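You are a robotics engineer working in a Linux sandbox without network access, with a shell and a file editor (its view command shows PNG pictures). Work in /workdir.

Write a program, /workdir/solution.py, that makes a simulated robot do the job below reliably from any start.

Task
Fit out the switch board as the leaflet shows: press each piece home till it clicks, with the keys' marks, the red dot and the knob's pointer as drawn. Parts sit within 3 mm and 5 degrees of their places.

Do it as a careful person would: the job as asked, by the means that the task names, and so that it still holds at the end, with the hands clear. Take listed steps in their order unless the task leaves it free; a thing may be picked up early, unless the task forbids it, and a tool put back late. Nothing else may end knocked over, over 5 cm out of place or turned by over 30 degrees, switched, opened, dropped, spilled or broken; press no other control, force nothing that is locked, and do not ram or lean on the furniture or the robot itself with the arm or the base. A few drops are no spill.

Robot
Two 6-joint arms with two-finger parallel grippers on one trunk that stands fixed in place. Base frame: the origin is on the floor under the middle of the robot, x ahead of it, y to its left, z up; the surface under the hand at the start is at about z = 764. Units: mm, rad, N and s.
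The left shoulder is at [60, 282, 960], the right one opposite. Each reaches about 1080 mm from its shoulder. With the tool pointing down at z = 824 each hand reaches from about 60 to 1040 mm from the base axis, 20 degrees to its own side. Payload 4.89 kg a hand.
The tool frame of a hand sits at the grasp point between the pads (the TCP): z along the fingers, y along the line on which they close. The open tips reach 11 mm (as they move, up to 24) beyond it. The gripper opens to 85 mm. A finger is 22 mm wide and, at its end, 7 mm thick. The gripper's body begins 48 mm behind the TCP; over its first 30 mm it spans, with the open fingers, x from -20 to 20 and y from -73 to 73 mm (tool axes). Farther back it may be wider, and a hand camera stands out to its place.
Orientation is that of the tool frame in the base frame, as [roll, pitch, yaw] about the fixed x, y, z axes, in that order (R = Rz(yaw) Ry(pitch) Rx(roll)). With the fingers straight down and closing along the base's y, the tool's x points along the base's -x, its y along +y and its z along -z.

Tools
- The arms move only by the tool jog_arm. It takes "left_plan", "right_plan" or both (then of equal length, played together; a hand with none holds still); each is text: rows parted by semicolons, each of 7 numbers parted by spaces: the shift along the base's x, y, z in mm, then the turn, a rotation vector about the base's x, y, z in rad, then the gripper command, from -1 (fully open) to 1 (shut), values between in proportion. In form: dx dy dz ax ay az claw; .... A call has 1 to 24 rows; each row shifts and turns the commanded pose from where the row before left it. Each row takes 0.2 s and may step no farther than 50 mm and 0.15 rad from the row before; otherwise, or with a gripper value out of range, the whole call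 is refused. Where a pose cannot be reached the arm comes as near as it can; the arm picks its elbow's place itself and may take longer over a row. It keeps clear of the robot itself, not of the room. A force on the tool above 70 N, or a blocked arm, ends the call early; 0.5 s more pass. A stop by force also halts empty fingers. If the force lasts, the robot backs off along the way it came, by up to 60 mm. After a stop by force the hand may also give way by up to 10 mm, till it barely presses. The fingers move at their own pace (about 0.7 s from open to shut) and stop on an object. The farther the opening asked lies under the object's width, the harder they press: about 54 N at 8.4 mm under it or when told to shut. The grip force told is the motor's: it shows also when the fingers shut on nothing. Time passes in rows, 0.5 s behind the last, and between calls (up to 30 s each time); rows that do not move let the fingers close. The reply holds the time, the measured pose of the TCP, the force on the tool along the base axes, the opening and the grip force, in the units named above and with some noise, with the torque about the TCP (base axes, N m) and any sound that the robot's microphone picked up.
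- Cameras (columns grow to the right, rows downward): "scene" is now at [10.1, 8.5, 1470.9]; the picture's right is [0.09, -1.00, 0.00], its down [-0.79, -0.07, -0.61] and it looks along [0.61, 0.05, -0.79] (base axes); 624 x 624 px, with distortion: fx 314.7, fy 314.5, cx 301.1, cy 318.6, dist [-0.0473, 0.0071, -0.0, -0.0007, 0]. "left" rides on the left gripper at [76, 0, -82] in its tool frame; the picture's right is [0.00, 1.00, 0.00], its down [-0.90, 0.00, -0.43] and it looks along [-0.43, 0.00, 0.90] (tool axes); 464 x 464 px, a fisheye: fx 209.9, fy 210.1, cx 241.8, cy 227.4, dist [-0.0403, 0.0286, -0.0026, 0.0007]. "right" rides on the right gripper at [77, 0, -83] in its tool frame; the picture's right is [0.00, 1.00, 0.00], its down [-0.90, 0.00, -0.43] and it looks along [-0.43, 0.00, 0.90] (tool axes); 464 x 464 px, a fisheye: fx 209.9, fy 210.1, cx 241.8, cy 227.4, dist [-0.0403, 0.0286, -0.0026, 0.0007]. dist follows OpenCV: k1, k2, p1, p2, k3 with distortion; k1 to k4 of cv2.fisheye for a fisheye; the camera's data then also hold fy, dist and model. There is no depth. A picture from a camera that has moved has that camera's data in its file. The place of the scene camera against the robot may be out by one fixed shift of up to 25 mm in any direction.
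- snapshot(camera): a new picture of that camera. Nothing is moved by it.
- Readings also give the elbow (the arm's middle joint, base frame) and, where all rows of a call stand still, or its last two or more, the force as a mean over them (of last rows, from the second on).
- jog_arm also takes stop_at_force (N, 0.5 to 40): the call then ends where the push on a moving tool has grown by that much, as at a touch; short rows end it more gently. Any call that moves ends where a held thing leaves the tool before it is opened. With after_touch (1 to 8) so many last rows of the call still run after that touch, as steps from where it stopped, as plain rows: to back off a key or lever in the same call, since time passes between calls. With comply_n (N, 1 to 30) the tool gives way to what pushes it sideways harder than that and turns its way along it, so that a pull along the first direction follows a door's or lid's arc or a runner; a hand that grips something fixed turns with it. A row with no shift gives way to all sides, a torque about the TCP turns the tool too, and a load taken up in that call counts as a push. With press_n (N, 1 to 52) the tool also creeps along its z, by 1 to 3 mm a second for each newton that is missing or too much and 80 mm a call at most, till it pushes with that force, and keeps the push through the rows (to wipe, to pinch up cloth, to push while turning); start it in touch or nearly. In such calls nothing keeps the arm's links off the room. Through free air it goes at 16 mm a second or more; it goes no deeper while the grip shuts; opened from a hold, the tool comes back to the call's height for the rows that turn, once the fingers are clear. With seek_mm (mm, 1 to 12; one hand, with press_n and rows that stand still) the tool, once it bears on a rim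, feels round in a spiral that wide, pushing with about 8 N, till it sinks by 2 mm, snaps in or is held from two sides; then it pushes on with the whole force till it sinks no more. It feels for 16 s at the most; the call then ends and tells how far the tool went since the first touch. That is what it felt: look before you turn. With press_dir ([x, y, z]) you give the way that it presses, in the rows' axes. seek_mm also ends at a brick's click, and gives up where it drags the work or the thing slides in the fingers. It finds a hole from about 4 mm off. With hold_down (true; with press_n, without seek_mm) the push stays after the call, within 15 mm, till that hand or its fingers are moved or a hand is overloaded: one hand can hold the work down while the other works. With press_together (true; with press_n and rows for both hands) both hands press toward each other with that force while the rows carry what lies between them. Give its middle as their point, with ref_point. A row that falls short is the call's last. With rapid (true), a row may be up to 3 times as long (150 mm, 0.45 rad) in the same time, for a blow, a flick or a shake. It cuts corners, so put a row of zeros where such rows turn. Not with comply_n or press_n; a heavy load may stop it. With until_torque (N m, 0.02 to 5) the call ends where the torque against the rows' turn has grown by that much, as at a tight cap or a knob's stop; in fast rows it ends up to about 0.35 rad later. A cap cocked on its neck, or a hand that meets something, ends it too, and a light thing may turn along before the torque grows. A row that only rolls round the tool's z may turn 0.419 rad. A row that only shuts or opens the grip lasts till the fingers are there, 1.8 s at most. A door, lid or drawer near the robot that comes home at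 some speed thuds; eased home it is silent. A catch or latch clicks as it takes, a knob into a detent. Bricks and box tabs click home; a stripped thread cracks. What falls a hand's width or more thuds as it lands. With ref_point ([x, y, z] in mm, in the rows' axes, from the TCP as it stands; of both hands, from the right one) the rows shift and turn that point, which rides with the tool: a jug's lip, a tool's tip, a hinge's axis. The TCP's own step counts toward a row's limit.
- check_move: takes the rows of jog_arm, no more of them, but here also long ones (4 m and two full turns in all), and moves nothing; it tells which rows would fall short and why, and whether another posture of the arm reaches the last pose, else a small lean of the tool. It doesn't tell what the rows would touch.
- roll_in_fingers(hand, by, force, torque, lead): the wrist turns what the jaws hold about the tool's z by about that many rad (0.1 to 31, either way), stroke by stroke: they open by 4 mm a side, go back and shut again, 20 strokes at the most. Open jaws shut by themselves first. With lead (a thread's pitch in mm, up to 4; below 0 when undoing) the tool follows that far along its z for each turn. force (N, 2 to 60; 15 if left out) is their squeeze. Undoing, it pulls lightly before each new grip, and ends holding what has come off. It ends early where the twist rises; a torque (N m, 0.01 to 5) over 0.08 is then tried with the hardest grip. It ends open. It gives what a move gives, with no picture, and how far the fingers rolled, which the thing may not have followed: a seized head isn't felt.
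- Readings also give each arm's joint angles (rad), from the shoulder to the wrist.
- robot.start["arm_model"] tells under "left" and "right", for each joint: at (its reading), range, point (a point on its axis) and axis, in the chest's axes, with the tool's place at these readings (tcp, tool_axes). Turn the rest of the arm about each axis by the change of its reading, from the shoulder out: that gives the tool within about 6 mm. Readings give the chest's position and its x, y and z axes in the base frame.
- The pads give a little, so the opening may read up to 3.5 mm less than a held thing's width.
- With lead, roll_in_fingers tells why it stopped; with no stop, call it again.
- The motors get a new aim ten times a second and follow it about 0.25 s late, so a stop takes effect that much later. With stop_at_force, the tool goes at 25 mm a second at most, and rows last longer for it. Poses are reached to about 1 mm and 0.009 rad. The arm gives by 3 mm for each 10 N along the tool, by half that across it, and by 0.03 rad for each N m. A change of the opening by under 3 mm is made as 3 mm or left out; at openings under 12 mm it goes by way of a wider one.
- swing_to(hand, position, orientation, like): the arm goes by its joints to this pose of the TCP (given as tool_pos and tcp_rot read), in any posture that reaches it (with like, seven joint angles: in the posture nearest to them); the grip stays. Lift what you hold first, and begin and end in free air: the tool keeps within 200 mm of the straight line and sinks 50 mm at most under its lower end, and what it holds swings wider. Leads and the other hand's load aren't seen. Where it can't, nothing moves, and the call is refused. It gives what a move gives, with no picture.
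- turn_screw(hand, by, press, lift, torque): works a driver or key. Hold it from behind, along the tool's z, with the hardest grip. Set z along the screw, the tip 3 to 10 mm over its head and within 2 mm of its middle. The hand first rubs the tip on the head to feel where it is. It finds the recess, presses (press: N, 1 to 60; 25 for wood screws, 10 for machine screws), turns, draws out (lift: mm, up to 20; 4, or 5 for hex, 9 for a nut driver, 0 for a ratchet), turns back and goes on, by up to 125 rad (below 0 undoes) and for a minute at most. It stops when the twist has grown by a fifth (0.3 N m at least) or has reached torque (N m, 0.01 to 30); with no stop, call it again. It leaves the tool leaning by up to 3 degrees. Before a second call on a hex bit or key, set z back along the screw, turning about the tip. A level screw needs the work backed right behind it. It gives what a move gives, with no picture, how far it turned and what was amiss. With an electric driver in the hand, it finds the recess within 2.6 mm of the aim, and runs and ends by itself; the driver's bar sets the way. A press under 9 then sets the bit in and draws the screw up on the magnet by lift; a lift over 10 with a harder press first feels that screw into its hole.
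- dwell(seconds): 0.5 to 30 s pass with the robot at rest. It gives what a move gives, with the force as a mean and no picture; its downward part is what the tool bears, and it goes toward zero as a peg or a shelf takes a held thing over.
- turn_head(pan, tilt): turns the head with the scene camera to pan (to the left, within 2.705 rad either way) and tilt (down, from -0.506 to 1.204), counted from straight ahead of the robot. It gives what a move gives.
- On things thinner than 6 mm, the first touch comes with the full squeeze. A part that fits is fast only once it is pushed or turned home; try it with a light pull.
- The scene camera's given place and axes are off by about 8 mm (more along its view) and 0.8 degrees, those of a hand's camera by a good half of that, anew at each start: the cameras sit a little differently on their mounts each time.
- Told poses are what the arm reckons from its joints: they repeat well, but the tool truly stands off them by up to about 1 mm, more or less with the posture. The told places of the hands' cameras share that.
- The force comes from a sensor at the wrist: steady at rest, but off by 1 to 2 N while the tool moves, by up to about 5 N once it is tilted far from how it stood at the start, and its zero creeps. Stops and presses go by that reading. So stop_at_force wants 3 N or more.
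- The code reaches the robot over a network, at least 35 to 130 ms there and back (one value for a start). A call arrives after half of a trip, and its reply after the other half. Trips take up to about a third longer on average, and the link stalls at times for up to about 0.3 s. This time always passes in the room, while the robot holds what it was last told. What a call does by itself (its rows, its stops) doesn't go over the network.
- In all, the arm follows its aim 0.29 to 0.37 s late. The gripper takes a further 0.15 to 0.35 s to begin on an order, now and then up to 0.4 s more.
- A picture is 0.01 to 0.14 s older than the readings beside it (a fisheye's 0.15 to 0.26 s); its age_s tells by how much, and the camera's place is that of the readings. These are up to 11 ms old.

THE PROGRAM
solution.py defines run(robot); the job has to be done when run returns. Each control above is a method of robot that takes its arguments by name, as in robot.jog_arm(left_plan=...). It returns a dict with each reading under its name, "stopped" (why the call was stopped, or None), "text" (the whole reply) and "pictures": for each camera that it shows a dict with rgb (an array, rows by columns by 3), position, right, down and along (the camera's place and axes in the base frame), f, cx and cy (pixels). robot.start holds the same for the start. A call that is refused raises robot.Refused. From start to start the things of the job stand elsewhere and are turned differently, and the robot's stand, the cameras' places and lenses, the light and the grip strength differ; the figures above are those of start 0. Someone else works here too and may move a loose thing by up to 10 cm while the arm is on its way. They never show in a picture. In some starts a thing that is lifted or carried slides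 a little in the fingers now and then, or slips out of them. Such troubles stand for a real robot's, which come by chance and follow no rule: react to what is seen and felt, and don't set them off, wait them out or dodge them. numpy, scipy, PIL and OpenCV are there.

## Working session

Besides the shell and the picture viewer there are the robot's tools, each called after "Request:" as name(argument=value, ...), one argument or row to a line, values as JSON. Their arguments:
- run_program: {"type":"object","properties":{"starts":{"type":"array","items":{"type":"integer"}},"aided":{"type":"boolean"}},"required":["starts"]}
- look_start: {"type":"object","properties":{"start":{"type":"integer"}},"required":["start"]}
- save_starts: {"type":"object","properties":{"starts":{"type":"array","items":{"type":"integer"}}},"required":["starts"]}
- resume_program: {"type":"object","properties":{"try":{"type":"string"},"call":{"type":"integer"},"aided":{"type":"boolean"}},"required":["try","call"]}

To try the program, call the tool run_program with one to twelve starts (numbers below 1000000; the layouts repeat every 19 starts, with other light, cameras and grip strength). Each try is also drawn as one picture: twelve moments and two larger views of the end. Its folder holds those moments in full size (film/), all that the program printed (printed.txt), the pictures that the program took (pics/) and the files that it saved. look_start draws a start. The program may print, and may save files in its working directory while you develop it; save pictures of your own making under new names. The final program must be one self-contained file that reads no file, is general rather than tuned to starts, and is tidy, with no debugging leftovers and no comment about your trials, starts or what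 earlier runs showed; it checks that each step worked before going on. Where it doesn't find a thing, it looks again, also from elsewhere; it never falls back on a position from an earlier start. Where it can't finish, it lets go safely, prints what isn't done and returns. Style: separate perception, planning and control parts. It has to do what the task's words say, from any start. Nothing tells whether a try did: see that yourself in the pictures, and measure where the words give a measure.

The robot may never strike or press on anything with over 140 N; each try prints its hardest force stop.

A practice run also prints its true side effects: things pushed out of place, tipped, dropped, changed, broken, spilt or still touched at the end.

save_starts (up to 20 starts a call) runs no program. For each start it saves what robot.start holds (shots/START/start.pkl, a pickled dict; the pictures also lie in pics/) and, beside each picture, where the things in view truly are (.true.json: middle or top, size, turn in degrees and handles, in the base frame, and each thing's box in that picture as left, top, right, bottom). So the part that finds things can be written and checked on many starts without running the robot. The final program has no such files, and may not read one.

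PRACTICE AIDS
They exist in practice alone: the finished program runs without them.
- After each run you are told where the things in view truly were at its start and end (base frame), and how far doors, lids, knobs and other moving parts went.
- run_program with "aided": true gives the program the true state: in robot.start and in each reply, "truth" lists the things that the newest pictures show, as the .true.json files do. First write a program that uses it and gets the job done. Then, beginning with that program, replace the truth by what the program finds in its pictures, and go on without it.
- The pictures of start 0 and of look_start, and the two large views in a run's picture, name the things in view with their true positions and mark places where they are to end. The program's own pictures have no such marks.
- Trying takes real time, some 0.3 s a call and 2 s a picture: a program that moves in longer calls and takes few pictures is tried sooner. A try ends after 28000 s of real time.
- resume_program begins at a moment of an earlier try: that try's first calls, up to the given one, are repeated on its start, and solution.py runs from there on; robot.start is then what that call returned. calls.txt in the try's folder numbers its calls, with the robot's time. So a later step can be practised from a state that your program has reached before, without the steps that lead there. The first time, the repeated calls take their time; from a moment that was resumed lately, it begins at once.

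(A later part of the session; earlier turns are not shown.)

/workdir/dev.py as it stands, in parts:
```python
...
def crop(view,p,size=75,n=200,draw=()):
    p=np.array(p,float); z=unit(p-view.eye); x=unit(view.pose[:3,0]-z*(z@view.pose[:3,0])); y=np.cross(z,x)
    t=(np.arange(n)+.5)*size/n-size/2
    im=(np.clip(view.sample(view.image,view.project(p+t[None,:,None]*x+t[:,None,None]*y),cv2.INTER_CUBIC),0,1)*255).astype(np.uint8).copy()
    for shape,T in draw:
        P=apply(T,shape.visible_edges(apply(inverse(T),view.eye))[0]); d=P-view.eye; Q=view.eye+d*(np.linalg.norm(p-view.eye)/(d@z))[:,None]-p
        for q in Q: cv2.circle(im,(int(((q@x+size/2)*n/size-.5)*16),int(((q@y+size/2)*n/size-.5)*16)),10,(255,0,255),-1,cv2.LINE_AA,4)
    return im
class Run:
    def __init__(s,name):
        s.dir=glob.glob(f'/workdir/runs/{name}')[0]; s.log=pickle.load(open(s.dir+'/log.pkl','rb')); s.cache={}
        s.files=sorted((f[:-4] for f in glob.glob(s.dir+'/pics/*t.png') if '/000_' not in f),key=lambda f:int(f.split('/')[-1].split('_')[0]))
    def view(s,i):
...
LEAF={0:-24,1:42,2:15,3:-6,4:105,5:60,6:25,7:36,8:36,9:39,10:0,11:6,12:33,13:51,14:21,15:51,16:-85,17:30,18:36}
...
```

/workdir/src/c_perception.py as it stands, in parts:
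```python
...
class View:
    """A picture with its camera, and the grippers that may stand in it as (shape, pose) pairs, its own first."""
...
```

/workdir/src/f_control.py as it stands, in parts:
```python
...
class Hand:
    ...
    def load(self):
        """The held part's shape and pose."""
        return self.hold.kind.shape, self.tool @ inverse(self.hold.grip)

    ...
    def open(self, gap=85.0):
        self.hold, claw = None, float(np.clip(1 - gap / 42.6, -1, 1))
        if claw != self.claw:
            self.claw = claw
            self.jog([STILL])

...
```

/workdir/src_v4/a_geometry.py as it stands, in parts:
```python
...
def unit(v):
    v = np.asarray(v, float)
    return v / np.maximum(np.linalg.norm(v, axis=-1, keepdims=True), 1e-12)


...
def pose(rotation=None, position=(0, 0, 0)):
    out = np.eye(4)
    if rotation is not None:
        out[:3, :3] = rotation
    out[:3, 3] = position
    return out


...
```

Request:
run_program(
  starts=[100,101,102,103,104,105,106,107,108,109],
)

```text
start 100: the program ran to its end; ended at 998 s after 492 calls; force stops 0; side effects: none; picture: runs/019_start100/film.png
truly, at the start (base frame, mm): piano switch middle [783.0, 233.0, 784.0], turned 64.0 degrees; piano switch middle [776.0, 39.0, 784.0], turned -16.0 degrees; piano switch middle [773.0, 122.0, 784.0], turned -127.0 degrees; piano switch middle [623.0, 265.0, 789.0], turned 90.0 degrees; bell push middle [623.0, 210.0, 789.0], turned -90.0 degrees; china fuse middle [445.0, -24.0, 775.0], turned -33.0 degrees; pilot lamp middle [497.0, 195.0, 784.0], turned 137.0 degrees; fan regulator middle [551.0, -287.0, 791.0], turned 167.0 degrees; two-pin socket middle [486.0, -332.0, 788.0], turned 7.0 degrees; fan knob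 middle [486.0, -167.0, 781.0], turned 0.0 degrees; night lamp middle [531.0, -83.0, 784.0], turned -85.0 degrees; switch board middle [643.0, -30.0, 792.0], turned -90.0 degrees; switch parts board middle [643.0, -30.0, 776.0], turned -90.0 degrees; blue cloth middle [800.0, 445.0, 776.0], its own corners [[755.0, 493.0, 767.0], [751.0, 484.0, 773.0], [735.0, 474.0, 773.0], [753.0, 492.0, 785.0]], 29% lying open; teal cloth middle [935.0, 438.0, 785.0], its own corners [[965.0, 456.0, 767.0], [1000.0, 376.0, 776.0], [894.0, 319.0, 769.0], [901.0, 537.0, 770.0]], 30% lying open
truly, at the end (base frame, mm): piano switch middle [680.0, -30.0, 813.0], turned -90.0 degrees; piano switch middle [680.0, 10.0, 813.0], turned -90.0 degrees; piano switch middle [680.0, -70.0, 813.0], turned -90.0 degrees; piano switch middle [680.0, 50.0, 813.0], turned -90.0 degrees; bell push middle [680.0, -110.0, 813.0], turned -90.0 degrees; china fuse middle [607.0, 57.0, 815.0], turned -89.0 degrees; pilot lamp middle [608.0, 17.0, 814.0], turned 100.0 degrees; fan regulator middle [608.0, -37.0, 815.0], turned -90.0 degrees; two-pin socket middle [608.0, -107.0, 813.0], turned 91.0 degrees; fan knob middle [608.0, -37.0, 832.0], turned -89.0 degrees; night lamp middle [608.0, -107.0, 844.0], turned 91.0 degrees; right tool box catch middle [638.0, -677.0, 896.0], turned to 0.0 degrees (shut 0.0, open 100.0); rubber mallet middle [660.0, -500.0, 793.0], turned 6.0 degrees; clear screwdriver middle [583.0, 753.0, 770.0], turned -87.0 degrees; yellow t-shirt middle [362.0, -800.0, 786.0], its own corners (two of the hem, then the upper outer ends) [[311.0, -823.0, 767.0], [366.0, -794.0, 766.0], [394.0, -862.0, 765.0], [318.0, -685.0, 765.0]], the middle of its top edge [407.0, -765.0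, 766.0], 22% lying open; blue cloth middle [800.0, 445.0, 776.0], its own corners [[755.0, 493.0, 767.0], [751.0, 484.0, 773.0], [735.0, 474.0, 773.0], [753.0, 492.0, 785.0]], 29% lying open
truly, parts that move: right tool box catch turns from 0 (shut) to 100 (open) degrees: 0 at the start, 0 to 0 on the way, 0 at the end; spray bottle trigger turns from 0 (shut) to 20 (open) degrees: -0 at the start, -0 to -0 on the way, -0 at the end

start 101: the program ran to its end; ended at 1118 s after 535 calls; force stops 0; side effects: none; picture: runs/019_start101/film.png
truly, at the start (base frame, mm): piano switch middle [828.0, 270.0, 784.0], turned 152.0 degrees; piano switch middle [809.0, -65.0, 784.0], turned 100.0 degrees; piano switch middle [847.0, 133.0, 784.0], turned 139.0 degrees; piano switch middle [518.0, 250.0, 781.0], turned -162.0 degrees; bell push middle [509.0, 187.0, 776.0], turned 175.0 degrees; china fuse middle [469.0, 77.0, 775.0], turned 149.0 degrees; pilot lamp middle [588.0, 210.0, 790.0], turned -90.0 degrees; fan regulator middle [835.0, -325.0, 791.0], turned -6.0 degrees; two-pin socket middle [570.0, -170.0, 788.0], turned -61.0 degrees; fan knob middle [679.0, -241.0, 781.0], turned 82.0 degrees; night lamp middle [821.0, -233.0, 784.0], turned -4.0 degrees; switch board middle [693.0, -30.0, 792.0], turned -90.0 degrees; switch parts board middle [693.0, -30.0, 776.0], turned -90.0 degrees
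truly, at the end (base frame, mm): piano switch middle [728.0, 11.0, 813.0], turned -90.0 degrees; piano switch middle [728.0, -69.0, 813.0], turned -90.0 degrees; piano switch middle [728.0, 51.0, 813.0], turned -90.0 degrees; piano switch middle [728.0, -29.0, 813.0], turned -90.0 degrees; bell push middle [728.0, -109.0, 813.0], turned -90.0 degrees; china fuse middle [656.0, 59.0, 815.0], turned 91.0 degrees; pilot lamp middle [656.0, 19.0, 814.0], turned -90.0 degrees; fan regulator middle [656.0, -35.0, 815.0], turned -90.0 degrees; two-pin socket middle [656.0, -105.0, 813.0], turned -90.0 degrees; fan knob middle [656.0, -35.0, 832.0], turned -89.0 degrees; night lamp middle [656.0, -105.0, 844.0], turned 90.0 degrees; yellow t-shirt middle [412.0, -800.0, 786.0], its own corners (two of the hem, then the upper outer ends) [[361.0, -823.0, 767.0], [416.0, -794.0, 766.0], [444.0, -862.0, 765.0], [368.0, -685.0, 765.0]], the middle of its top edge [457.0, -765.0, 766.0], 22% lying open; rubber mallet middle [710.0, -500.0, 793.0], turned 6.0 degrees
truly, parts that move: right tool box catch turns from 0 (shut) to 100 (open) degrees: 0 at the start, 0 to 0 on the way, 0 at the end; spray bottle trigger turns from 0 (shut) to 20 (open) degrees: -0 at the start, -0 to -0 on the way, -0 at the end; left tool box catch turns from 0 (shut) to 100 (open) degrees: 0 at the start, 0 to 0 on the way, 0 at the end

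start 102: the program ran to its end; ended at 1006 s after 517 calls; force stops 0; side effects: none; picture: runs/019_start102/film.png
truly, at the start (base frame, mm): piano switch middle [779.0, 269.0, 784.0], turned 8.0 degrees; piano switch middle [798.0, 165.0, 784.0], turned 6.0 degrees; piano switch middle [786.0, 91.0, 784.0], turned 155.0 degrees; piano switch middle [623.0, 265.0, 789.0], turned 90.0 degrees; bell push middle [623.0, 210.0, 789.0], turned -90.0 degrees; china fuse middle [469.0, 11.0, 780.0], turned 180.0 degrees; pilot lamp middle [424.0, 190.0, 777.0], turned 39.0 degrees; fan regulator middle [816.0, -253.0, 790.0], turned -111.0 degrees; two-pin socket middle [505.0, -289.0, 788.0], turned 24.0 degrees; fan knob middle [469.0, -187.0, 778.0], turned -70.0 degrees; night lamp middle [559.0, -220.0, 784.0], turned -83.0 degrees; switch board middle [643.0, -30.0, 792.0], turned -90.0 degrees; switch parts board middle [643.0, -30.0, 776.0], turned -90.0 degrees
truly, at the end (base frame, mm): piano switch middle [679.0, 9.0, 813.0], turned -90.0 degrees; piano switch middle [679.0, -31.0, 813.0], turned -90.0 degrees; piano switch middle [679.0, -71.0, 813.0], turned -90.0 degrees; piano switch middle [679.0, 49.0, 813.0], turned -90.0 degrees; bell push middle [679.0, -111.0, 813.0], turned -90.0 degrees; china fuse middle [607.0, 57.0, 815.0], turned 91.0 degrees; pilot lamp middle [607.0, 17.0, 814.0], turned 4.0 degrees; fan regulator middle [607.0, -37.0, 815.0], turned -90.0 degrees; two-pin socket middle [607.0, -107.0, 813.0], turned 90.0 degrees; fan knob middle [607.0, -37.0, 832.0], turned -91.0 degrees; night lamp middle [607.0, -107.0, 844.0], turned -90.0 degrees; right tool box catch middle [638.0, -677.0, 896.0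], turned to 0.0 degrees (shut 0.0, open 100.0); rubber mallet middle [660.0, -500.0, 793.0], turned 6.0 degrees; clear screwdriver middle [583.0, 753.0, 770.0], turned -87.0 degrees; yellow t-shirt middle [362.0, -800.0, 786.0], its own corners (two of the hem, then the upper outer ends) [[311.0, -823.0, 767.0], [366.0, -794.0, 766.0], [394.0, -862.0, 765.0], [318.0, -685.0, 765.0]], the middle of its top edge [407.0, -765.0, 766.0], 22% lying open; blue cloth middle [800.0, 445.0, 776.0], its own corners [[755.0, 493.0, 767.0], [751.0, 484.0, 773.0], [735.0, 474.0, 773.0], [753.0, 492.0, 785.0]], 29% lying open
truly, parts that move: right tool box catch turns from 0 (shut) to 100 (open) degrees: 0 at the start, 0 to 0 on the way, 0 at the end; spray bottle trigger turns from 0 (shut) to 20 (open) degrees: -0 at the start, -0 to -0 on the way, -0 at the end

start 103: the program ran to its end; ended at 949 s after 484 calls; force stops 0; side effects: none; picture: runs/019_start103/film.png
truly, at the start (base frame, mm): piano switch middle [877.0, 172.0, 784.0], turned 13.0 degrees; piano switch middle [895.0, -81.0, 784.0], turned 164.0 degrees; piano switch middle [876.0, -168.0, 784.0], turned 40.0 degrees; piano switch middle [723.0, 215.0, 789.0], turned 90.0 degrees; bell push middle [723.0, 160.0, 789.0], turned -90.0 degrees; china fuse middle [536.0, -69.0, 775.0], turned 75.0 degrees; pilot lamp middle [619.0, -136.0, 784.0], turned -122.0 degrees; fan regulator middle [906.0, -372.0, 791.0], turned -135.0 degrees; two-pin socket middle [723.0, -365.0, 788.0], turned -90.0 degrees; fan knob middle [612.0, -247.0, 781.0], turned 91.0 degrees; night lamp middle [882.0, -271.0, 784.0], turned -83.0 degrees; switch board middle [743.0, -80.0, 792.0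], turned -90.0 degrees; switch parts board middle [743.0, -80.0, 776.0], turned -90.0 degrees; rubber mallet middle [760.0, -550.0, 793.0], turned 6.0 degrees
truly, at the end (base frame, mm): piano switch middle [779.0, -41.0, 813.0], turned -90.0 degrees; piano switch middle [779.0, -121.0, 813.0], turned -90.0 degrees; piano switch middle [779.0, -81.0, 813.0], turned -90.0 degrees; piano switch middle [780.0, -1.0, 813.0], turned -90.0 degrees; bell push middle [779.0, -161.0, 813.0], turned -90.0 degrees; china fuse middle [708.0, 7.0, 815.0], turned -90.0 degrees; pilot lamp middle [707.0, -33.0, 814.0], turned -91.0 degrees; fan regulator middle [707.0, -87.0, 815.0], turned -91.0 degrees; two-pin socket middle [707.0, -157.0, 813.0], turned -90.0 degrees; fan knob middle [707.0, -87.0, 832.0], turned -90.0 degrees; night lamp middle [707.0, -157.0, 844.0], turned -90.0 degrees; clear screwdriver middle [683.0, 703.0, 770.0], turned -87.0 degrees; right tool box catch middle [738.0, -727.0, 896.0], turned to 0.0 degrees (shut 0.0, open 100.0)
truly, parts that move: right tool box catch turns from 0 (shut) to 100 (open) degrees: 0 at the start, 0 to 0 on the way, 0 at the end; spray bottle trigger turns from 0 (shut) to 20 (open) degrees: -0 at the start, -0 to -0 on the way, -0 at the end; left tool box catch turns from 0 (shut) to 100 (open) degrees: 0 at the start, 0 to 0 on the way, 0 at the end

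start 104: the program ran to its end; ended at 1020 s after 508 calls; force stops 0; side effects: none; picture: runs/019_start104/film.png
truly, at the start (base frame, mm): piano switch middle [718.0, 365.0, 789.0], turned -90.0 degrees; piano switch middle [779.0, 301.0, 784.0], turned 23.0 degrees; piano switch middle [796.0, 94.0, 784.0], turned 140.0 degrees; piano switch middle [623.0, 365.0, 789.0], turned 90.0 degrees; bell push middle [623.0, 310.0, 789.0], turned -90.0 degrees; china fuse middle [516.0, 40.0, 783.0], turned 6.0 degrees; pilot lamp middle [498.0, 325.0, 784.0], turned 82.0 degrees; fan regulator middle [567.0, -100.0, 791.0], turned 79.0 degrees; two-pin socket middle [623.0, -215.0, 788.0], turned -90.0 degrees; fan knob middle [777.0, -197.0, 781.0], turned 89.0 degrees; night lamp middle [496.0, -83.0, 784.0], turned -29.0 degrees; switch board middle [643.0, 70.0, 792.0], turned -90.0 degrees; switch parts board middle [643.0, 70.0, 776.0], turned -90.0 degrees; blue cloth middle [800.0, 545.0, 776.0], its own corners [[755.0, 593.0, 767.0], [751.0, 584.0, 773.0], [735.0, 574.0, 773.0], [753.0, 592.0, 785.0]], 29% lying open; rubber mallet middle [660.0, -400.0, 793.0], turned 6.0 degrees; white side panel middle [752.0, 807.0, 871.0], turned -77.0 degrees
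truly, at the end (base frame, mm): piano switch middle [679.0, 110.0, 813.0], turned -90.0 degrees; piano switch middle [679.0, 70.0, 813.0], turned -90.0 degrees; piano switch middle [679.0, 30.0, 813.0], turned -90.0 degrees; piano switch middle [679.0, 150.0, 813.0], turned -90.0 degrees; bell push middle [679.0, -10.0, 813.0], turned -90.0 degrees; china fuse middle [606.0, 158.0, 815.0], turned 91.0 degrees; pilot lamp middle [607.0, 118.0, 814.0], turned 112.0 degrees; fan regulator middle [607.0, 64.0, 815.0], turned -90.0 degrees; two-pin socket middle [607.0, -6.0, 813.0], turned -90.0 degrees; fan knob middle [607.0, 64.0, 832.0], turned -90.0 degrees; night lamp middle [607.0, -7.0, 844.0], turned 90.0 degrees; right tool box catch middle [638.0, -577.0, 896.0], turned to 0.0 degrees (shut 0.0, open 100.0); yellow t-shirt middle [362.0, -700.0, 786.0], its own corners (two of the hem, then the upper outer ends) [[311.0, -723.0, 767.0], [366.0, -694.0, 766.0], [394.0, -762.0, 765.0], [318.0, -585.0, 765.0]], the middle of its top edge [407.0, -665.0, 766.0], 22% lying open; rubber mallet middle [660.0, -400.0, 793.0], turned 6.0 degrees; tool box lid middle [750.0, -687.0, 930.0], turned to -0.0 degrees (shut 0.0, open 105.0); blue cloth middle [800.0, 545.0, 776.0], its own corners [[755.0, 593.0, 767.0], [751.0, 584.0, 773.0], [735.0, 574.0, 773.0], [753.0, 592.0, 785.0]], 29% lying open
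truly, parts that move: right tool box catch turns from 0 (shut) to 100 (open) degrees: 0 at the start, 0 to 0 on the way, 0 at the end; tool box lid turns from 0 (shut) to 105 (open) degrees: -0 at the start, -0 to -0 on the way, -0 at the end; spray bottle trigger turns from 0 (shut) to 20 (open) degrees: -0 at the start, -0 to -0 on the way, -0 at the end; left tool box catch turns from 0 (shut) to 100 (open) degrees: 0 at the start, 0 to 0 on the way, 0 at the end

start 105: the program ran to its end; ended at 947 s after 474 calls; force stops 0; side effects: none; picture: runs/019_start105/film.png
truly, at the start (base frame, mm): piano switch middle [872.0, 313.0, 784.0], turned -2.0 degrees; piano switch middle [818.0, 260.0, 789.0], turned 90.0 degrees; piano switch middle [856.0, 45.0, 784.0], turned 163.0 degrees; piano switch middle [723.0, 315.0, 789.0], turned 90.0 degrees; bell push middle [723.0, 260.0, 789.0], turned -90.0 degrees; china fuse middle [602.0, 6.0, 783.0], turned 127.0 degrees; pilot lamp middle [601.0, 298.0, 784.0], turned 127.0 degrees; fan regulator middle [852.0, -283.0, 791.0], turned 154.0 degrees; two-pin socket middle [648.0, -272.0, 788.0], turned 153.0 degrees; fan knob middle [592.0, -113.0, 781.0], turned -150.0 degrees; night lamp middle [653.0, -158.0, 784.0], turned 145.0 degrees; switch board middle [743.0, 20.0, 792.0], turned -90.0 degrees; rubber mallet middle [760.0, -450.0, 793.0], turned 6.0 degrees; right tool box catch middle [738.0, -627.0, 896.0], turned to 0.0 degrees (shut 0.0, open 100.0)
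truly, at the end (base frame, mm): piano switch middle [779.0, 21.0, 813.0], turned -90.0 degrees; piano switch middle [779.0, 61.0, 813.0], turned -90.0 degrees; piano switch middle [780.0, -19.0, 813.0], turned -90.0 degrees; piano switch middle [779.0, 101.0, 813.0], turned -90.0 degrees; bell push middle [780.0, -59.0, 813.0], turned -90.0 degrees; china fuse middle [707.0, 109.0, 815.0], turned 91.0 degrees; pilot lamp middle [707.0, 69.0, 814.0], turned 72.0 degrees; fan regulator middle [707.0, 15.0, 815.0], turned -90.0 degrees; two-pin socket middle [708.0, -55.0, 813.0], turned 90.0 degrees; fan knob middle [707.0, 15.0, 832.0], turned -88.0 degrees; night lamp middle [708.0, -56.0, 844.0], turned -90.0 degrees; right tool box catch middle [738.0, -627.0, 896.0], turned to 0.0 degrees (shut 0.0, open 100.0); yellow t-shirt middle [462.0, -750.0, 786.0], its own corners (two of the hem, then the upper outer ends) [[411.0, -773.0, 767.0], [466.0, -744.0, 766.0], [494.0, -812.0, 765.0], [418.0, -635.0, 765.0]], the middle of its top edge [507.0, -715.0, 766.0], 22% lying open
truly, parts that move: right tool box catch turns from 0 (shut) to 100 (open) degrees: 0 at the start, 0 to 0 on the way, 0 at the end; spray bottle trigger turns from 0 (shut) to 20 (open) degrees: -0 at the start, -0 to -0 on the way, -0 at the end; left tool box catch turns from 0 (shut) to 100 (open) degrees: 0 at the start, 0 to 0 on the way, 0 at the end

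start 106: the program ran to its end; ended at 894 s after 455 calls; force stops 0; side effects: none; picture: runs/019_start106/film.png
truly, at the start (base frame, mm): piano switch middle [718.0, 315.0, 789.0], turned -90.0 degrees; piano switch middle [772.0, 151.0, 784.0], turned 84.0 degrees; piano switch middle [803.0, -30.0, 784.0], turned 4.0 degrees; piano switch middle [623.0, 315.0, 789.0], turned 90.0 degrees; bell push middle [816.0, 327.0, 782.0], turned -30.0 degrees; china fuse middle [533.0, 102.0, 783.0], turned -10.0 degrees; pilot lamp middle [538.0, 260.0, 790.0], turned -90.0 degrees; fan regulator middle [511.0, -146.0, 791.0], turned 126.0 degrees; two-pin socket middle [694.0, -278.0, 788.0], turned -90.0 degrees; fan knob middle [675.0, -171.0, 781.0], turned -55.0 degrees; night lamp middle [826.0, -228.0, 779.0], turned -123.0 degrees; switch board middle [643.0, 20.0, 792.0], turned -90.0 degrees; blue cloth middle [800.0, 495.0, 776.0], its own corners [[755.0, 543.0, 767.0], [751.0, 534.0, 773.0], [735.0, 524.0, 773.0], [753.0, 542.0, 785.0]], 29% lying open; rubber mallet middle [660.0, -450.0, 793.0], turned 6.0 degrees; switch parts board middle [643.0, 20.0, 776.0], turned -90.0 degrees
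truly, at the end (base frame, mm): piano switch middle [679.0, 61.0, 813.0], turned -90.0 degrees; piano switch middle [680.0, -19.0, 813.0], turned -89.0 degrees; piano switch middle [679.0, 21.0, 813.0], turned -90.0 degrees; piano switch middle [679.0, 101.0, 813.0], turned -89.0 degrees; bell push middle [680.0, -59.0, 813.0], turned -90.0 degrees; china fuse middle [607.0, 108.0, 815.0], turned 91.0 degrees; pilot lamp middle [607.0, 68.0, 814.0], turned -89.0 degrees; fan regulator middle [607.0, 14.0, 815.0], turned -90.0 degrees; two-pin socket middle [608.0, -56.0, 813.0], turned -90.0 degrees; fan knob middle [607.0, 14.0, 832.0], turned -88.0 degrees; night lamp middle [608.0, -56.0, 844.0], turned 90.0 degrees; right tool box catch middle [638.0, -627.0, 896.0], turned to 0.0 degrees (shut 0.0, open 100.0); yellow t-shirt middle [362.0, -750.0, 786.0], its own corners (two of the hem, then the upper outer ends) [[311.0, -773.0, 767.0], [366.0, -744.0, 766.0], [394.0, -812.0, 765.0], [318.0, -635.0, 765.0]], the middle of its top edge [407.0, -715.0, 766.0], 22% lying open; rubber mallet middle [660.0, -450.0, 793.0], turned 6.0 degrees; blue cloth middle [800.0, 495.0, 776.0], its own corners [[755.0, 543.0, 767.0], [751.0, 534.0, 773.0], [735.0, 524.0, 773.0], [753.0, 542.0, 785.0]], 29% lying open; tool box lid middle [750.0, -737.0, 930.0], turned to -0.0 degrees (shut 0.0, open 105.0)
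truly, parts that move: right tool box catch turns from 0 (shut) to 100 (open) degrees: 0 at the start, 0 to 0 on the way, 0 at the end; tool box lid turns from 0 (shut) to 105 (open) degrees: -0 at the start, -0 to -0 on the way, -0 at the end; spray bottle trigger turns from 0 (shut) to 20 (open) degrees: -0 at the start, -0 to -0 on the way, -0 at the end; left tool box catch turns from 0 (shut) to 100 (open) degrees: 0 at the start, 0 to 0 on the way, 0 at the end

start 107: the program ran to its end; ended at 989 s after 495 calls; force stops 0; side effects: none; picture: runs/019_start107/film.png
truly, at the start (base frame, mm): piano switch middle [802.0, 274.0, 784.0], turned 15.0 degrees; piano switch middle [761.0, 8.0, 784.0], turned -142.0 degrees; piano switch middle [765.0, -96.0, 784.0], turned -53.0 degrees; piano switch middle [623.0, 265.0, 789.0], turned 90.0 degrees; bell push middle [462.0, 189.0, 780.0], turned -139.0 degrees; china fuse middle [445.0, 84.0, 775.0], turned -72.0 degrees; pilot lamp middle [538.0, 210.0, 790.0], turned -90.0 degrees; fan regulator middle [535.0, -204.0, 791.0], turned -24.0 degrees; two-pin socket middle [623.0, -315.0, 788.0], turned -90.0 degrees; fan knob middle [515.0, -95.0, 781.0], turned -135.0 degrees; night lamp middle [519.0, -138.0, 784.0], turned -2.0 degrees; switch board middle [643.0, -30.0, 792.0], turned -90.0 degrees; switch parts board middle [643.0, -30.0, 776.0], turned -90.0 degrees
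truly, at the end (base frame, mm): piano switch middle [679.0, 11.0, 813.0], turned -90.0 degrees; piano switch middle [679.0, -69.0, 813.0], turned -90.0 degrees; piano switch middle [679.0, -29.0, 813.0], turned -90.0 degrees; piano switch middle [679.0, 51.0, 813.0], turned -90.0 degrees; bell push middle [679.0, -109.0, 813.0], turned -90.0 degrees; china fuse middle [607.0, 59.0, 815.0], turned 90.0 degrees; pilot lamp middle [607.0, 19.0, 814.0], turned -86.0 degrees; fan regulator middle [607.0, -35.0, 815.0], turned -90.0 degrees; two-pin socket middle [607.0, -105.0, 813.0], turned -90.0 degrees; fan knob middle [607.0, -35.0, 832.0], turned -89.0 degrees; night lamp middle [607.0, -105.0, 844.0], turned -90.0 degrees; right tool box catch middle [638.0, -677.0, 896.0], turned to 0.0 degrees (shut 0.0, open 100.0); rubber mallet middle [660.0, -500.0, 793.0], turned 6.0 degrees; clear screwdriver middle [583.0, 754.0, 770.0], turned -87.0 degrees; yellow t-shirt middle [362.0, -800.0, 786.0], its own corners (two of the hem, then the upper outer ends) [[311.0, -823.0, 767.0], [366.0, -794.0, 766.0], [394.0, -862.0, 765.0], [318.0, -685.0, 765.0]], the middle of its top edge [407.0, -765.0, 766.0], 22% lying open; blue cloth middle [800.0, 445.0, 776.0], its own corners [[755.0, 494.0, 767.0], [750.0, 484.0, 773.0], [735.0, 474.0, 773.0], [752.0, 492.0, 785.0]], 29% lying open
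truly, parts that move: right tool box catch turns from 0 (shut) to 100 (open) degrees: 0 at the start, 0 to 0 on the way, 0 at the end; spray bottle trigger turns from 0 (shut) to 20 (open) degrees: -0 at the start, -0 to -0 on the way, -0 at the end; left tool box catch turns from 0 (shut) to 100 (open) degrees: 0 at the start, 0 to 0 on the way, 0 at the end

start 108: the program ran to its end; ended at 1016 s after 501 calls; force stops 0; side effects: none; picture: runs/019_start108/film.png
truly, at the start (base frame, mm): piano switch middle [768.0, 215.0, 789.0], turned -90.0 degrees; piano switch middle [850.0, 113.0, 784.0], turned 28.0 degrees; piano switch middle [838.0, 34.0, 784.0], turned -109.0 degrees; piano switch middle [673.0, 215.0, 789.0], turned 90.0 degrees; bell push middle [850.0, 197.0, 784.0], turned 143.0 degrees; china fuse middle [507.0, -15.0, 775.0], turned 171.0 degrees; pilot lamp middle [573.0, -136.0, 785.0], turned -168.0 degrees; fan regulator middle [869.0, -339.0, 788.0], turned 4.0 degrees; two-pin socket middle [570.0, -307.0, 788.0], turned -31.0 degrees; fan knob middle [522.0, -164.0, 779.0], turned -40.0 degrees; night lamp middle [550.0, -233.0, 784.0], turned 132.0 degrees; switch board middle [693.0, -80.0, 792.0], turned -90.0 degrees; switch parts board middle [693.0, -80.0, 776.0], turned -90.0 degrees
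truly, at the end (base frame, mm): piano switch middle [728.0, -41.0, 813.0], turned -89.0 degrees; piano switch middle [729.0, -121.0, 813.0], turned -90.0 degrees; piano switch middle [729.0, -81.0, 813.0], turned -90.0 degrees; piano switch middle [728.0, -1.0, 813.0], turned -90.0 degrees; bell push middle [729.0, -161.0, 813.0], turned -90.0 degrees; china fuse middle [656.0, 7.0, 815.0], turned -89.0 degrees; pilot lamp middle [656.0, -33.0, 814.0], turned -146.0 degrees; fan regulator middle [657.0, -87.0, 815.0], turned -90.0 degrees; two-pin socket middle [657.0, -157.0, 813.0], turned -90.0 degrees; fan knob middle [657.0, -87.0, 832.0], turned -90.0 degrees; night lamp middle [656.0, -158.0, 844.0], turned 90.0 degrees; clear screwdriver middle [633.0, 703.0, 770.0], turned -87.0 degrees; right tool box catch middle [688.0, -727.0, 896.0], turned to 0.0 degrees (shut 0.0, open 100.0); rubber mallet middle [710.0, -550.0, 793.0], turned 6.0 degrees; white side panel middle [802.0, 657.0, 871.0], turned -77.0 degrees
truly, parts that move: right tool box catch turns from 0 (shut) to 100 (open) degrees: 0 at the start, 0 to 0 on the way, 0 at the end; spray bottle trigger turns from 0 (shut) to 20 (open) degrees: -0 at the start, -0 to -0 on the way, -0 at the end; left tool box catch turns from 0 (shut) to 100 (open) degrees: 0 at the start, 0 to 0 on the way, 0 at the end

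start 109: the program ran to its end; ended at 932 s after 475 calls; force stops 0; side effects: none; picture: runs/019_start109/film.png
truly, at the start (base frame, mm): piano switch middle [818.0, 315.0, 789.0], turned -90.0 degrees; piano switch middle [868.0, 67.0, 784.0], turned 144.0 degrees; piano switch middle [851.0, -107.0, 784.0], turned 4.0 degrees; piano switch middle [723.0, 315.0, 789.0], turned 90.0 degrees; bell push middle [907.0, 277.0, 784.0], turned 179.0 degrees; china fuse middle [597.0, -3.0, 783.0], turned 77.0 degrees; pilot lamp middle [591.0, 311.0, 784.0], turned -22.0 degrees; fan regulator middle [817.0, -281.0, 791.0], turned 90.0 degrees; two-pin socket middle [609.0, -101.0, 788.0], turned -37.0 degrees; fan knob middle [568.0, -248.0, 778.0], turned 91.0 degrees; night lamp middle [867.0, -269.0, 784.0], turned 88.0 degrees; switch board middle [743.0, 20.0, 792.0], turned -90.0 degrees; rubber mallet middle [760.0, -450.0, 793.0], turned 6.0 degrees; switch parts board middle [743.0, 20.0, 776.0], turned -90.0 degrees; right tool box catch middle [738.0, -627.0, 896.0], turned to 0.0 degrees (shut 0.0, open 100.0)
truly, at the end (base frame, mm): piano switch middle [778.0, 59.0, 813.0], turned -90.0 degrees; piano switch middle [778.0, -21.0, 813.0], turned -90.0 degrees; piano switch middle [778.0, 19.0, 813.0], turned -90.0 degrees; piano switch middle [778.0, 99.0, 813.0], turned -90.0 degrees; bell push middle [778.0, -61.0, 813.0], turned -90.0 degrees; china fuse middle [706.0, 107.0, 815.0], turned -89.0 degrees; pilot lamp middle [706.0, 67.0, 814.0], turned 124.0 degrees; fan regulator middle [706.0, 13.0, 815.0], turned -90.0 degrees; two-pin socket middle [706.0, -57.0, 813.0], turned -90.0 degrees; fan knob middle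 [706.0, 13.0, 832.0], turned -89.0 degrees; night lamp middle [706.0, -57.0, 844.0], turned 90.0 degrees; right tool box catch middle [738.0, -627.0, 896.0], turned to 0.0 degrees (shut 0.0, open 100.0); yellow t-shirt middle [462.0, -750.0, 786.0], its own corners (two of the hem, then the upper outer ends) [[411.0, -773.0, 767.0], [466.0, -744.0, 766.0], [494.0, -812.0, 765.0], [418.0, -635.0, 765.0]], the middle of its top edge [507.0, -715.0, 766.0], 22% lying open
truly, parts that move: right tool box catch turns from 0 (shut) to 100 (open) degrees: 0 at the start, 0 to 0 on the way, 0 at the end; spray bottle trigger turns from 0 (shut) to 20 (open) degrees: -0 at the start, -0 to -0 on the way, -0 at the end; left tool box catch turns from 0 (shut) to 100 (open) degrees: 0 at the start, 0 to 0 on the way, 0 at the end
```

```bash
cd /workdir; ls runs/019_start100 runs/019_start100/film; cat runs/019_start10*/printed.txt | head; sed -n '1,12p;100,125p' runs/019_start100/calls.txt | cut -c1-260
```

```text
runs/019_start100:
calls.txt
film
film.png
pics
printed.txt
solution.py

runs/019_start100/film:
00_0s.png
01_27s.png
02_54s.png
03_108s.png
04_167s.png
05_240s.png
06_305s.png
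07_428s.png
08_591s.png
09_772s.png
10_861s.png
11_998s.png
1 2.4 s jog_arm
2 5.1 s jog_arm
3 5.2 s snapshot
4 6.8 s jog_arm
5 10.3 s jog_arm
6 10.3 s snapshot
7 12.2 s jog_arm
8 12.3 s snapshot
9 15.9 s jog_arm
10 15.9 s snapshot
11 21.2 s jog_arm
12 21.2 s snapshot
100 193.0 s jog_arm
101 197.1 s jog_arm
102 199.0 s jog_arm
103 203.0 s jog_arm
104 203.0 s snapshot
105 203.4 s snapshot
106 206.7 s jog_arm
107 209.6 s jog_arm
108 211.6 s jog_arm
109 213.1 s jog_arm
110 215.2 s jog_arm
111 219.1 s jog_arm
112 220.4 s jog_arm
113 226.0 s jog_arm
114 226.9 s jog_arm
115 228.6 s jog_arm
116 231.9 s jog_arm
117 232.0 s snapshot
118 232.1 s snapshot
119 237.3 s jog_arm
120 240.1 s jog_arm
121 241.8 s jog_arm
122 243.5 s jog_arm
123 245.2 s jog_arm
124 246.9 s jog_arm
125 248.7 s jog_arm
```

View /workdir/runs/019_start101/film.png

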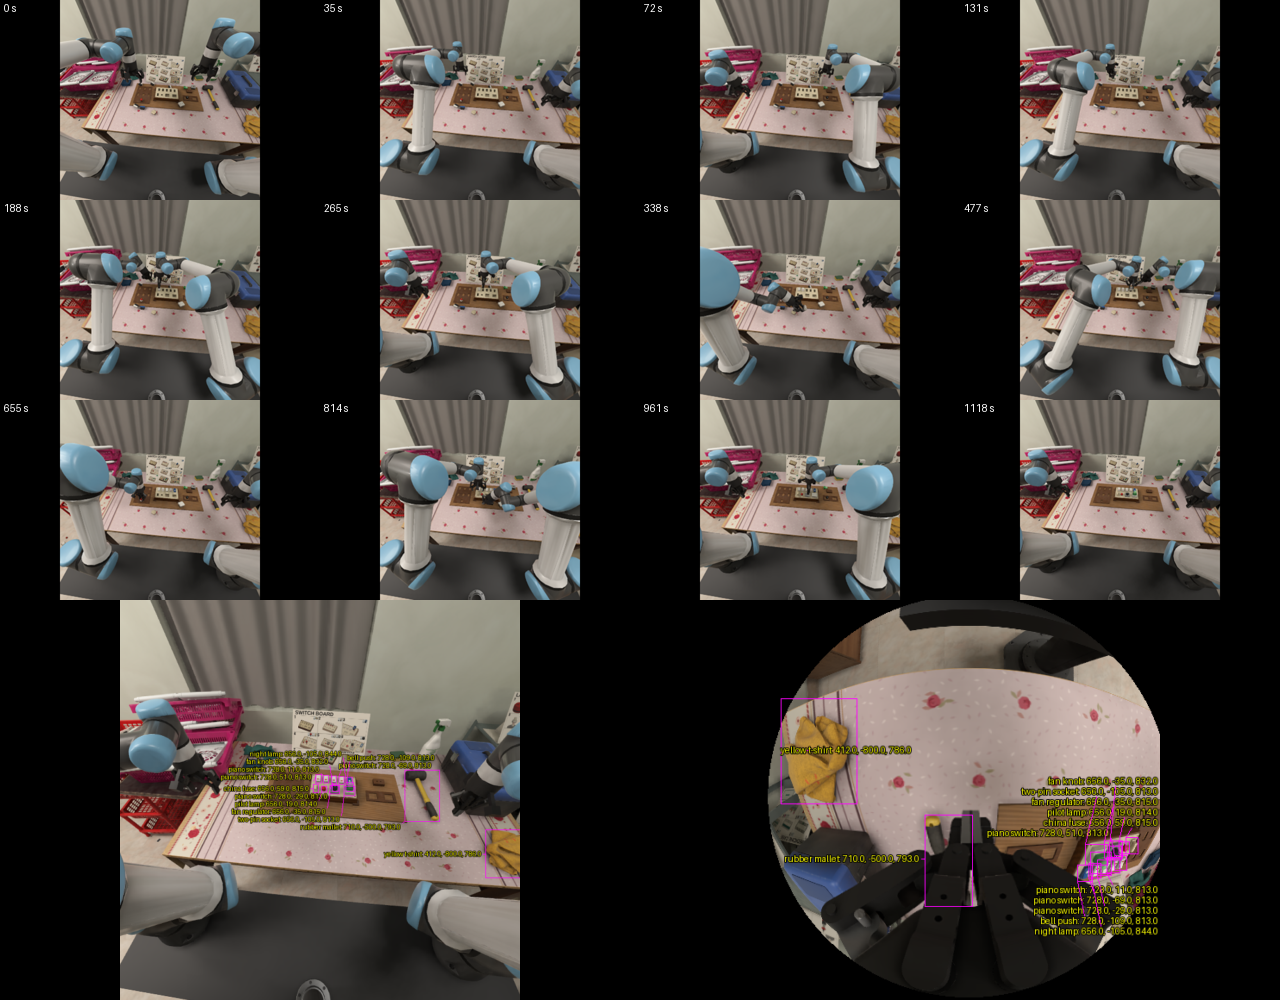

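```bash
cd /workdir && cat > endsheet.py <<'E'
from dev import *
import collections
tiles=[]
for d in sorted(glob.glob(f'runs/{sys.argv[1]}_*')):
    calls=[l.split() for l in open(d+'/calls.txt')]
    c=collections.Counter(l[3] for l in calls if len(l)>3)
    fs=sorted((f[:-4] for f in glob.glob(d+'/pics/*t.png') if '/000_' not in f),key=lambda f:int(f.split('/')[-1].split('_')[0]))
    P=[json.load(open(f+'.json')) for f in fs]
    b=np.array(P[0]['position'])+(50,0,-240)   # first look is over the board
    again=[f.split('/')[-1] for f,p in zip(fs,P) if np.linalg.norm((np.array(p['position'])-b-(-40,0,200))*(.5,.5,1))<9 and abs(p['along'][2])>.85]
    print(d[5:],dict(c),'dwell at',[l[0] for l in calls if len(l)>3 and l[3]=='dwell'],'board re-found at',again,'printed:',repr(open(d+'/printed.txt').read()))
    pic=dict(P[-2]); pic['rgb']=cv2.imread(fs[-2]+'.png')[...,::-1]; a=View(pic)
    pic=dict(P[-1]); pic['rgb']=cv2.imread(fs[-1]+'.png')[...,::-1]; s=View(pic)
    im=crop(a,b*(1,1,0)+(0,0,815),270,380); cv2.putText(im,d[-3:],(5,20),0,.7,(255,255,0),2); tiles.append(im)
while len(tiles)%4: tiles.append(0*tiles[0])
cv2.imwrite('pics/ends.png',np.vstack([np.hstack(tiles[i:i+4]) for i in range(0,len(tiles),4)])[...,::-1])
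E
python3 endsheet.py 019
```

```text
019_start100 {'jog_arm': 371, 'snapshot': 121} dwell at [] board re-found at ['426_left', '540_left'] printed: ''
019_start101 {'jog_arm': 409, 'snapshot': 126} dwell at [] board re-found at ['288_left'] printed: ''
019_start102 {'jog_arm': 392, 'snapshot': 125} dwell at [] board re-found at [] printed: ''
019_start103 {'jog_arm': 364, 'snapshot': 120} dwell at [] board re-found at [] printed: ''
019_start104 {'jog_arm': 386, 'snapshot': 122} dwell at [] board re-found at ['207_left', '555_left'] printed: ''
019_start105 {'jog_arm': 354, 'snapshot': 120} dwell at [] board re-found at ['335_left', '522_left'] printed: ''
019_start106 {'jog_arm': 343, 'snapshot': 112} dwell at [] board re-found at ['501_left'] printed: ''
019_start107 {'jog_arm': 379, 'snapshot': 116} dwell at [] board re-found at ['545_left'] printed: ''
019_start108 {'jog_arm': 383, 'snapshot': 118} dwell at [] board re-found at [] printed: ''
019_start109 {'jog_arm': 361, 'snapshot': 114} dwell at [] board re-found at [] printed: ''
```

View /workdir/pics/ends.png

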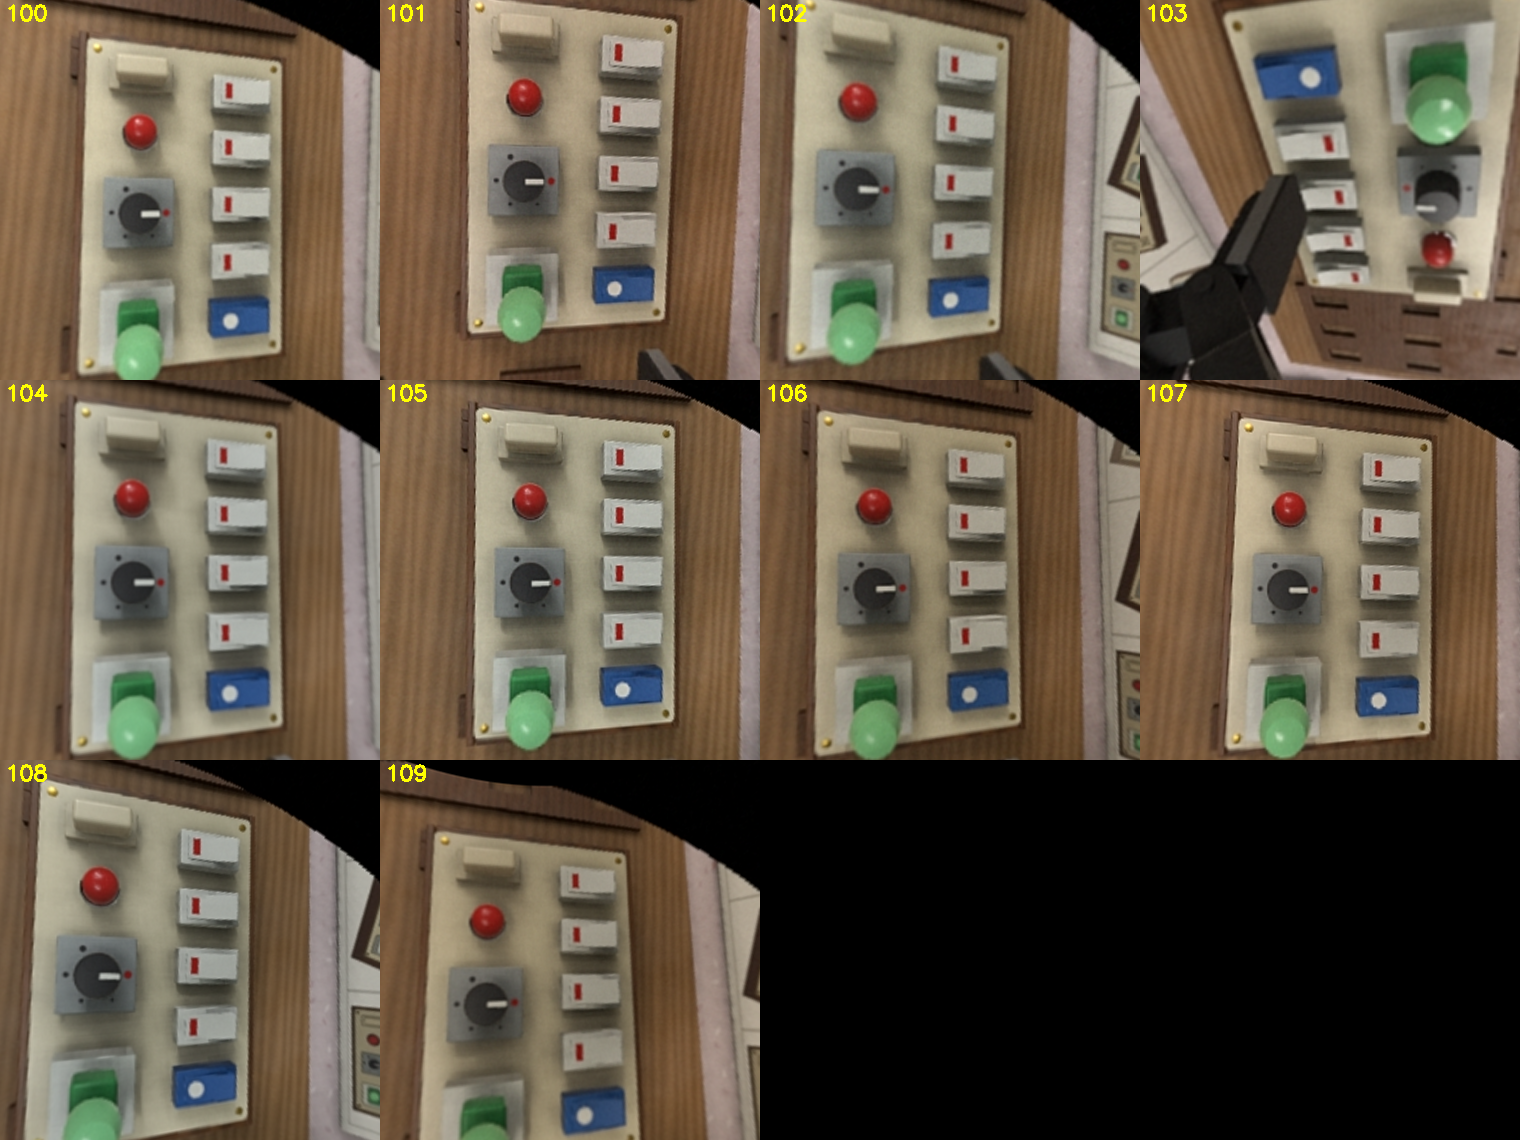

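```bash
cd /workdir && python3 - <<'E'
from dev import *
B={100:(643,-30),101:(693,-30),102:(643,-30),103:(743,-80),104:(643,70),105:(743,20),106:(643,20),107:(643,-30),108:(693,-80),109:(743,20)}
best=[]
for n,(bx,by) in B.items():
    d=f'runs/019_start{n}'
    fs=sorted((f[:-4] for f in glob.glob(d+'/pics/*t.png') if '/000_' not in f),key=lambda f:int(f.split('/')[-1].split('_')[0]))
    out=[]
    for f in fs:
        p=json.load(open(f+'.json')); e=np.array(p['position'])-(bx,by,812)
        if np.linalg.norm(e-(-40,0,200))<14: out.append((f.split('/')[-1],e.round().tolist(),np.round(p['along'],2).tolist()))
        if n in(104,107,101):
            pic=dict(p); pic['rgb']=np.zeros((464,464,3),np.uint8); v=View(pic); c=np.array([bx+262,by+LEAF[n%19],885.])
            dirn=unit(c-v.eye); best.append((dirn@v.pose[:3,2]*(dirn@unit((1,0,-.5)))/np.linalg.norm(c-v.eye)**.3,f,c))
    print(n,out)
best.sort(key=lambda b:-b[0]); print([(b[1]) for b in best[:4]])
E
ls pics | grep -i leaf
```

```text
100 [('426_left', [-40.0, -3.0, 202.0], [0.43, 0.0, -0.9]), ('540_left', [-37.0, -0.0, 196.0], [0.01, -0.42, -0.91])]
101 [('288_left', [-42.0, 1.0, 201.0], [0.43, 0.0, -0.9]), ('585_left', [-38.0, 2.0, 197.0], [0.01, -0.42, -0.91])]
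102 [('167_left', [-41.0, -0.0, 202.0], [0.43, -0.0, -0.9]), ('566_left', [-38.0, -3.0, 200.0], [0.0, -0.39, -0.92])]
103 []
104 [('207_left', [-42.0, -1.0, 202.0], [0.43, 0.0, -0.9]), ('555_left', [-38.0, -1.0, 198.0], [0.0, -0.41, -0.91])]
105 [('335_left', [-42.0, 1.0, 200.0], [0.43, 0.0, -0.9]), ('522_left', [-36.0, 3.0, 196.0], [0.0, -0.43, -0.9])]
106 [('501_left', [-36.0, -3.0, 200.0], [0.01, -0.4, -0.92])]
107 [('545_left', [-38.0, 0.0, 197.0], [0.01, -0.43, -0.9])]
108 [('550_left', [-40.0, 3.0, 194.0], [0.02, -0.45, -0.89])]
109 [('523_left', [-37.0, 1.0, 196.0], [-0.0, -0.42, -0.91])]
['runs/019_start104/pics/216_left', 'runs/019_start104/pics/209_left', 'runs/019_start104/pics/021_left', 'runs/019_start107/pics/023_left']
```

```bash
cd /workdir && cat > before.py <<'E'
from dev import *
rows=[]
for spec in sys.argv[2:]:
    n,k=map(int,spec.split(':')); d=f'runs/{sys.argv[1]}_start{n}'
    fs=sorted((f[:-4] for f in glob.glob(d+'/pics/*t.png') if '/000_' not in f),key=lambda f:int(f.split('/')[-1].split('_')[0]))
    i=next(i for i,f in enumerate(fs) if int(f.split('/')[-1].split('_')[0])==k)
    tiles=[]
    for f in fs[i-4:i+2]:
        im=cv2.resize(cv2.imread(f+'.png')[50:420,57:427],(310,310),interpolation=cv2.INTER_AREA); cv2.putText(im,f'{n} '+f.split('/')[-1],(5,20),0,.6,(0,255,255),2); tiles.append(im)
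    rows.append(np.hstack(tiles))
    print(n,[(f.split('/')[-1],np.round(json.load(open(f+'.json'))['position']).tolist()) for f in fs[i-4:i+2]])
cv2.imwrite('pics/before.png',np.vstack(rows))
E
python3 before.py 019 100:426 101:288 102:167 104:207 105:335
```

```text
100 [('416_right', [609.0, -191.0, 967.0]), ('417_left', [606.0, 33.0, 947.0]), ('420_right', [532.0, -271.0, 958.0]), ('422_right', [449.0, -318.0, 960.0]), ('426_left', [603.0, -33.0, 1014.0]), ('430_right', [582.0, -209.0, 978.0])]
101 [('273_right', [728.0, -211.0, 946.0]), ('276_left', [445.0, 245.0, 959.0]), ('279_left', [446.0, 149.0, 960.0]), ('283_left', [415.0, 188.0, 920.0]), ('288_left', [651.0, -29.0, 1013.0]), ('290_left', [541.0, 266.0, 978.0])]
102 [('154_right', [678.0, -72.0, 964.0]), ('155_left', [679.0, 150.0, 948.0]), ('161_left', [764.0, 207.0, 960.0]), ('163_left', [763.0, 112.0, 959.0]), ('167_left', [602.0, -30.0, 1014.0]), ('169_left', [786.0, 245.0, 979.0])]
104 [('189_left', [678.0, 211.0, 947.0]), ('195_left', [816.0, 102.0, 959.0]), ('197_left', [815.0, 7.0, 959.0]), ('202_left', [839.0, 56.0, 929.0]), ('207_left', [601.0, 69.0, 1014.0]), ('209_left', [782.0, 173.0, 979.0])]
105 [('318_left', [568.0, 94.0, 947.0]), ('324_left', [612.0, 67.0, 960.0]), ('326_left', [528.0, 21.0, 958.0]), ('330_left', [557.0, 68.0, 926.0]), ('335_left', [700.0, 21.0, 1012.0]), ('338_left', [633.0, 86.0, 979.0])]
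```

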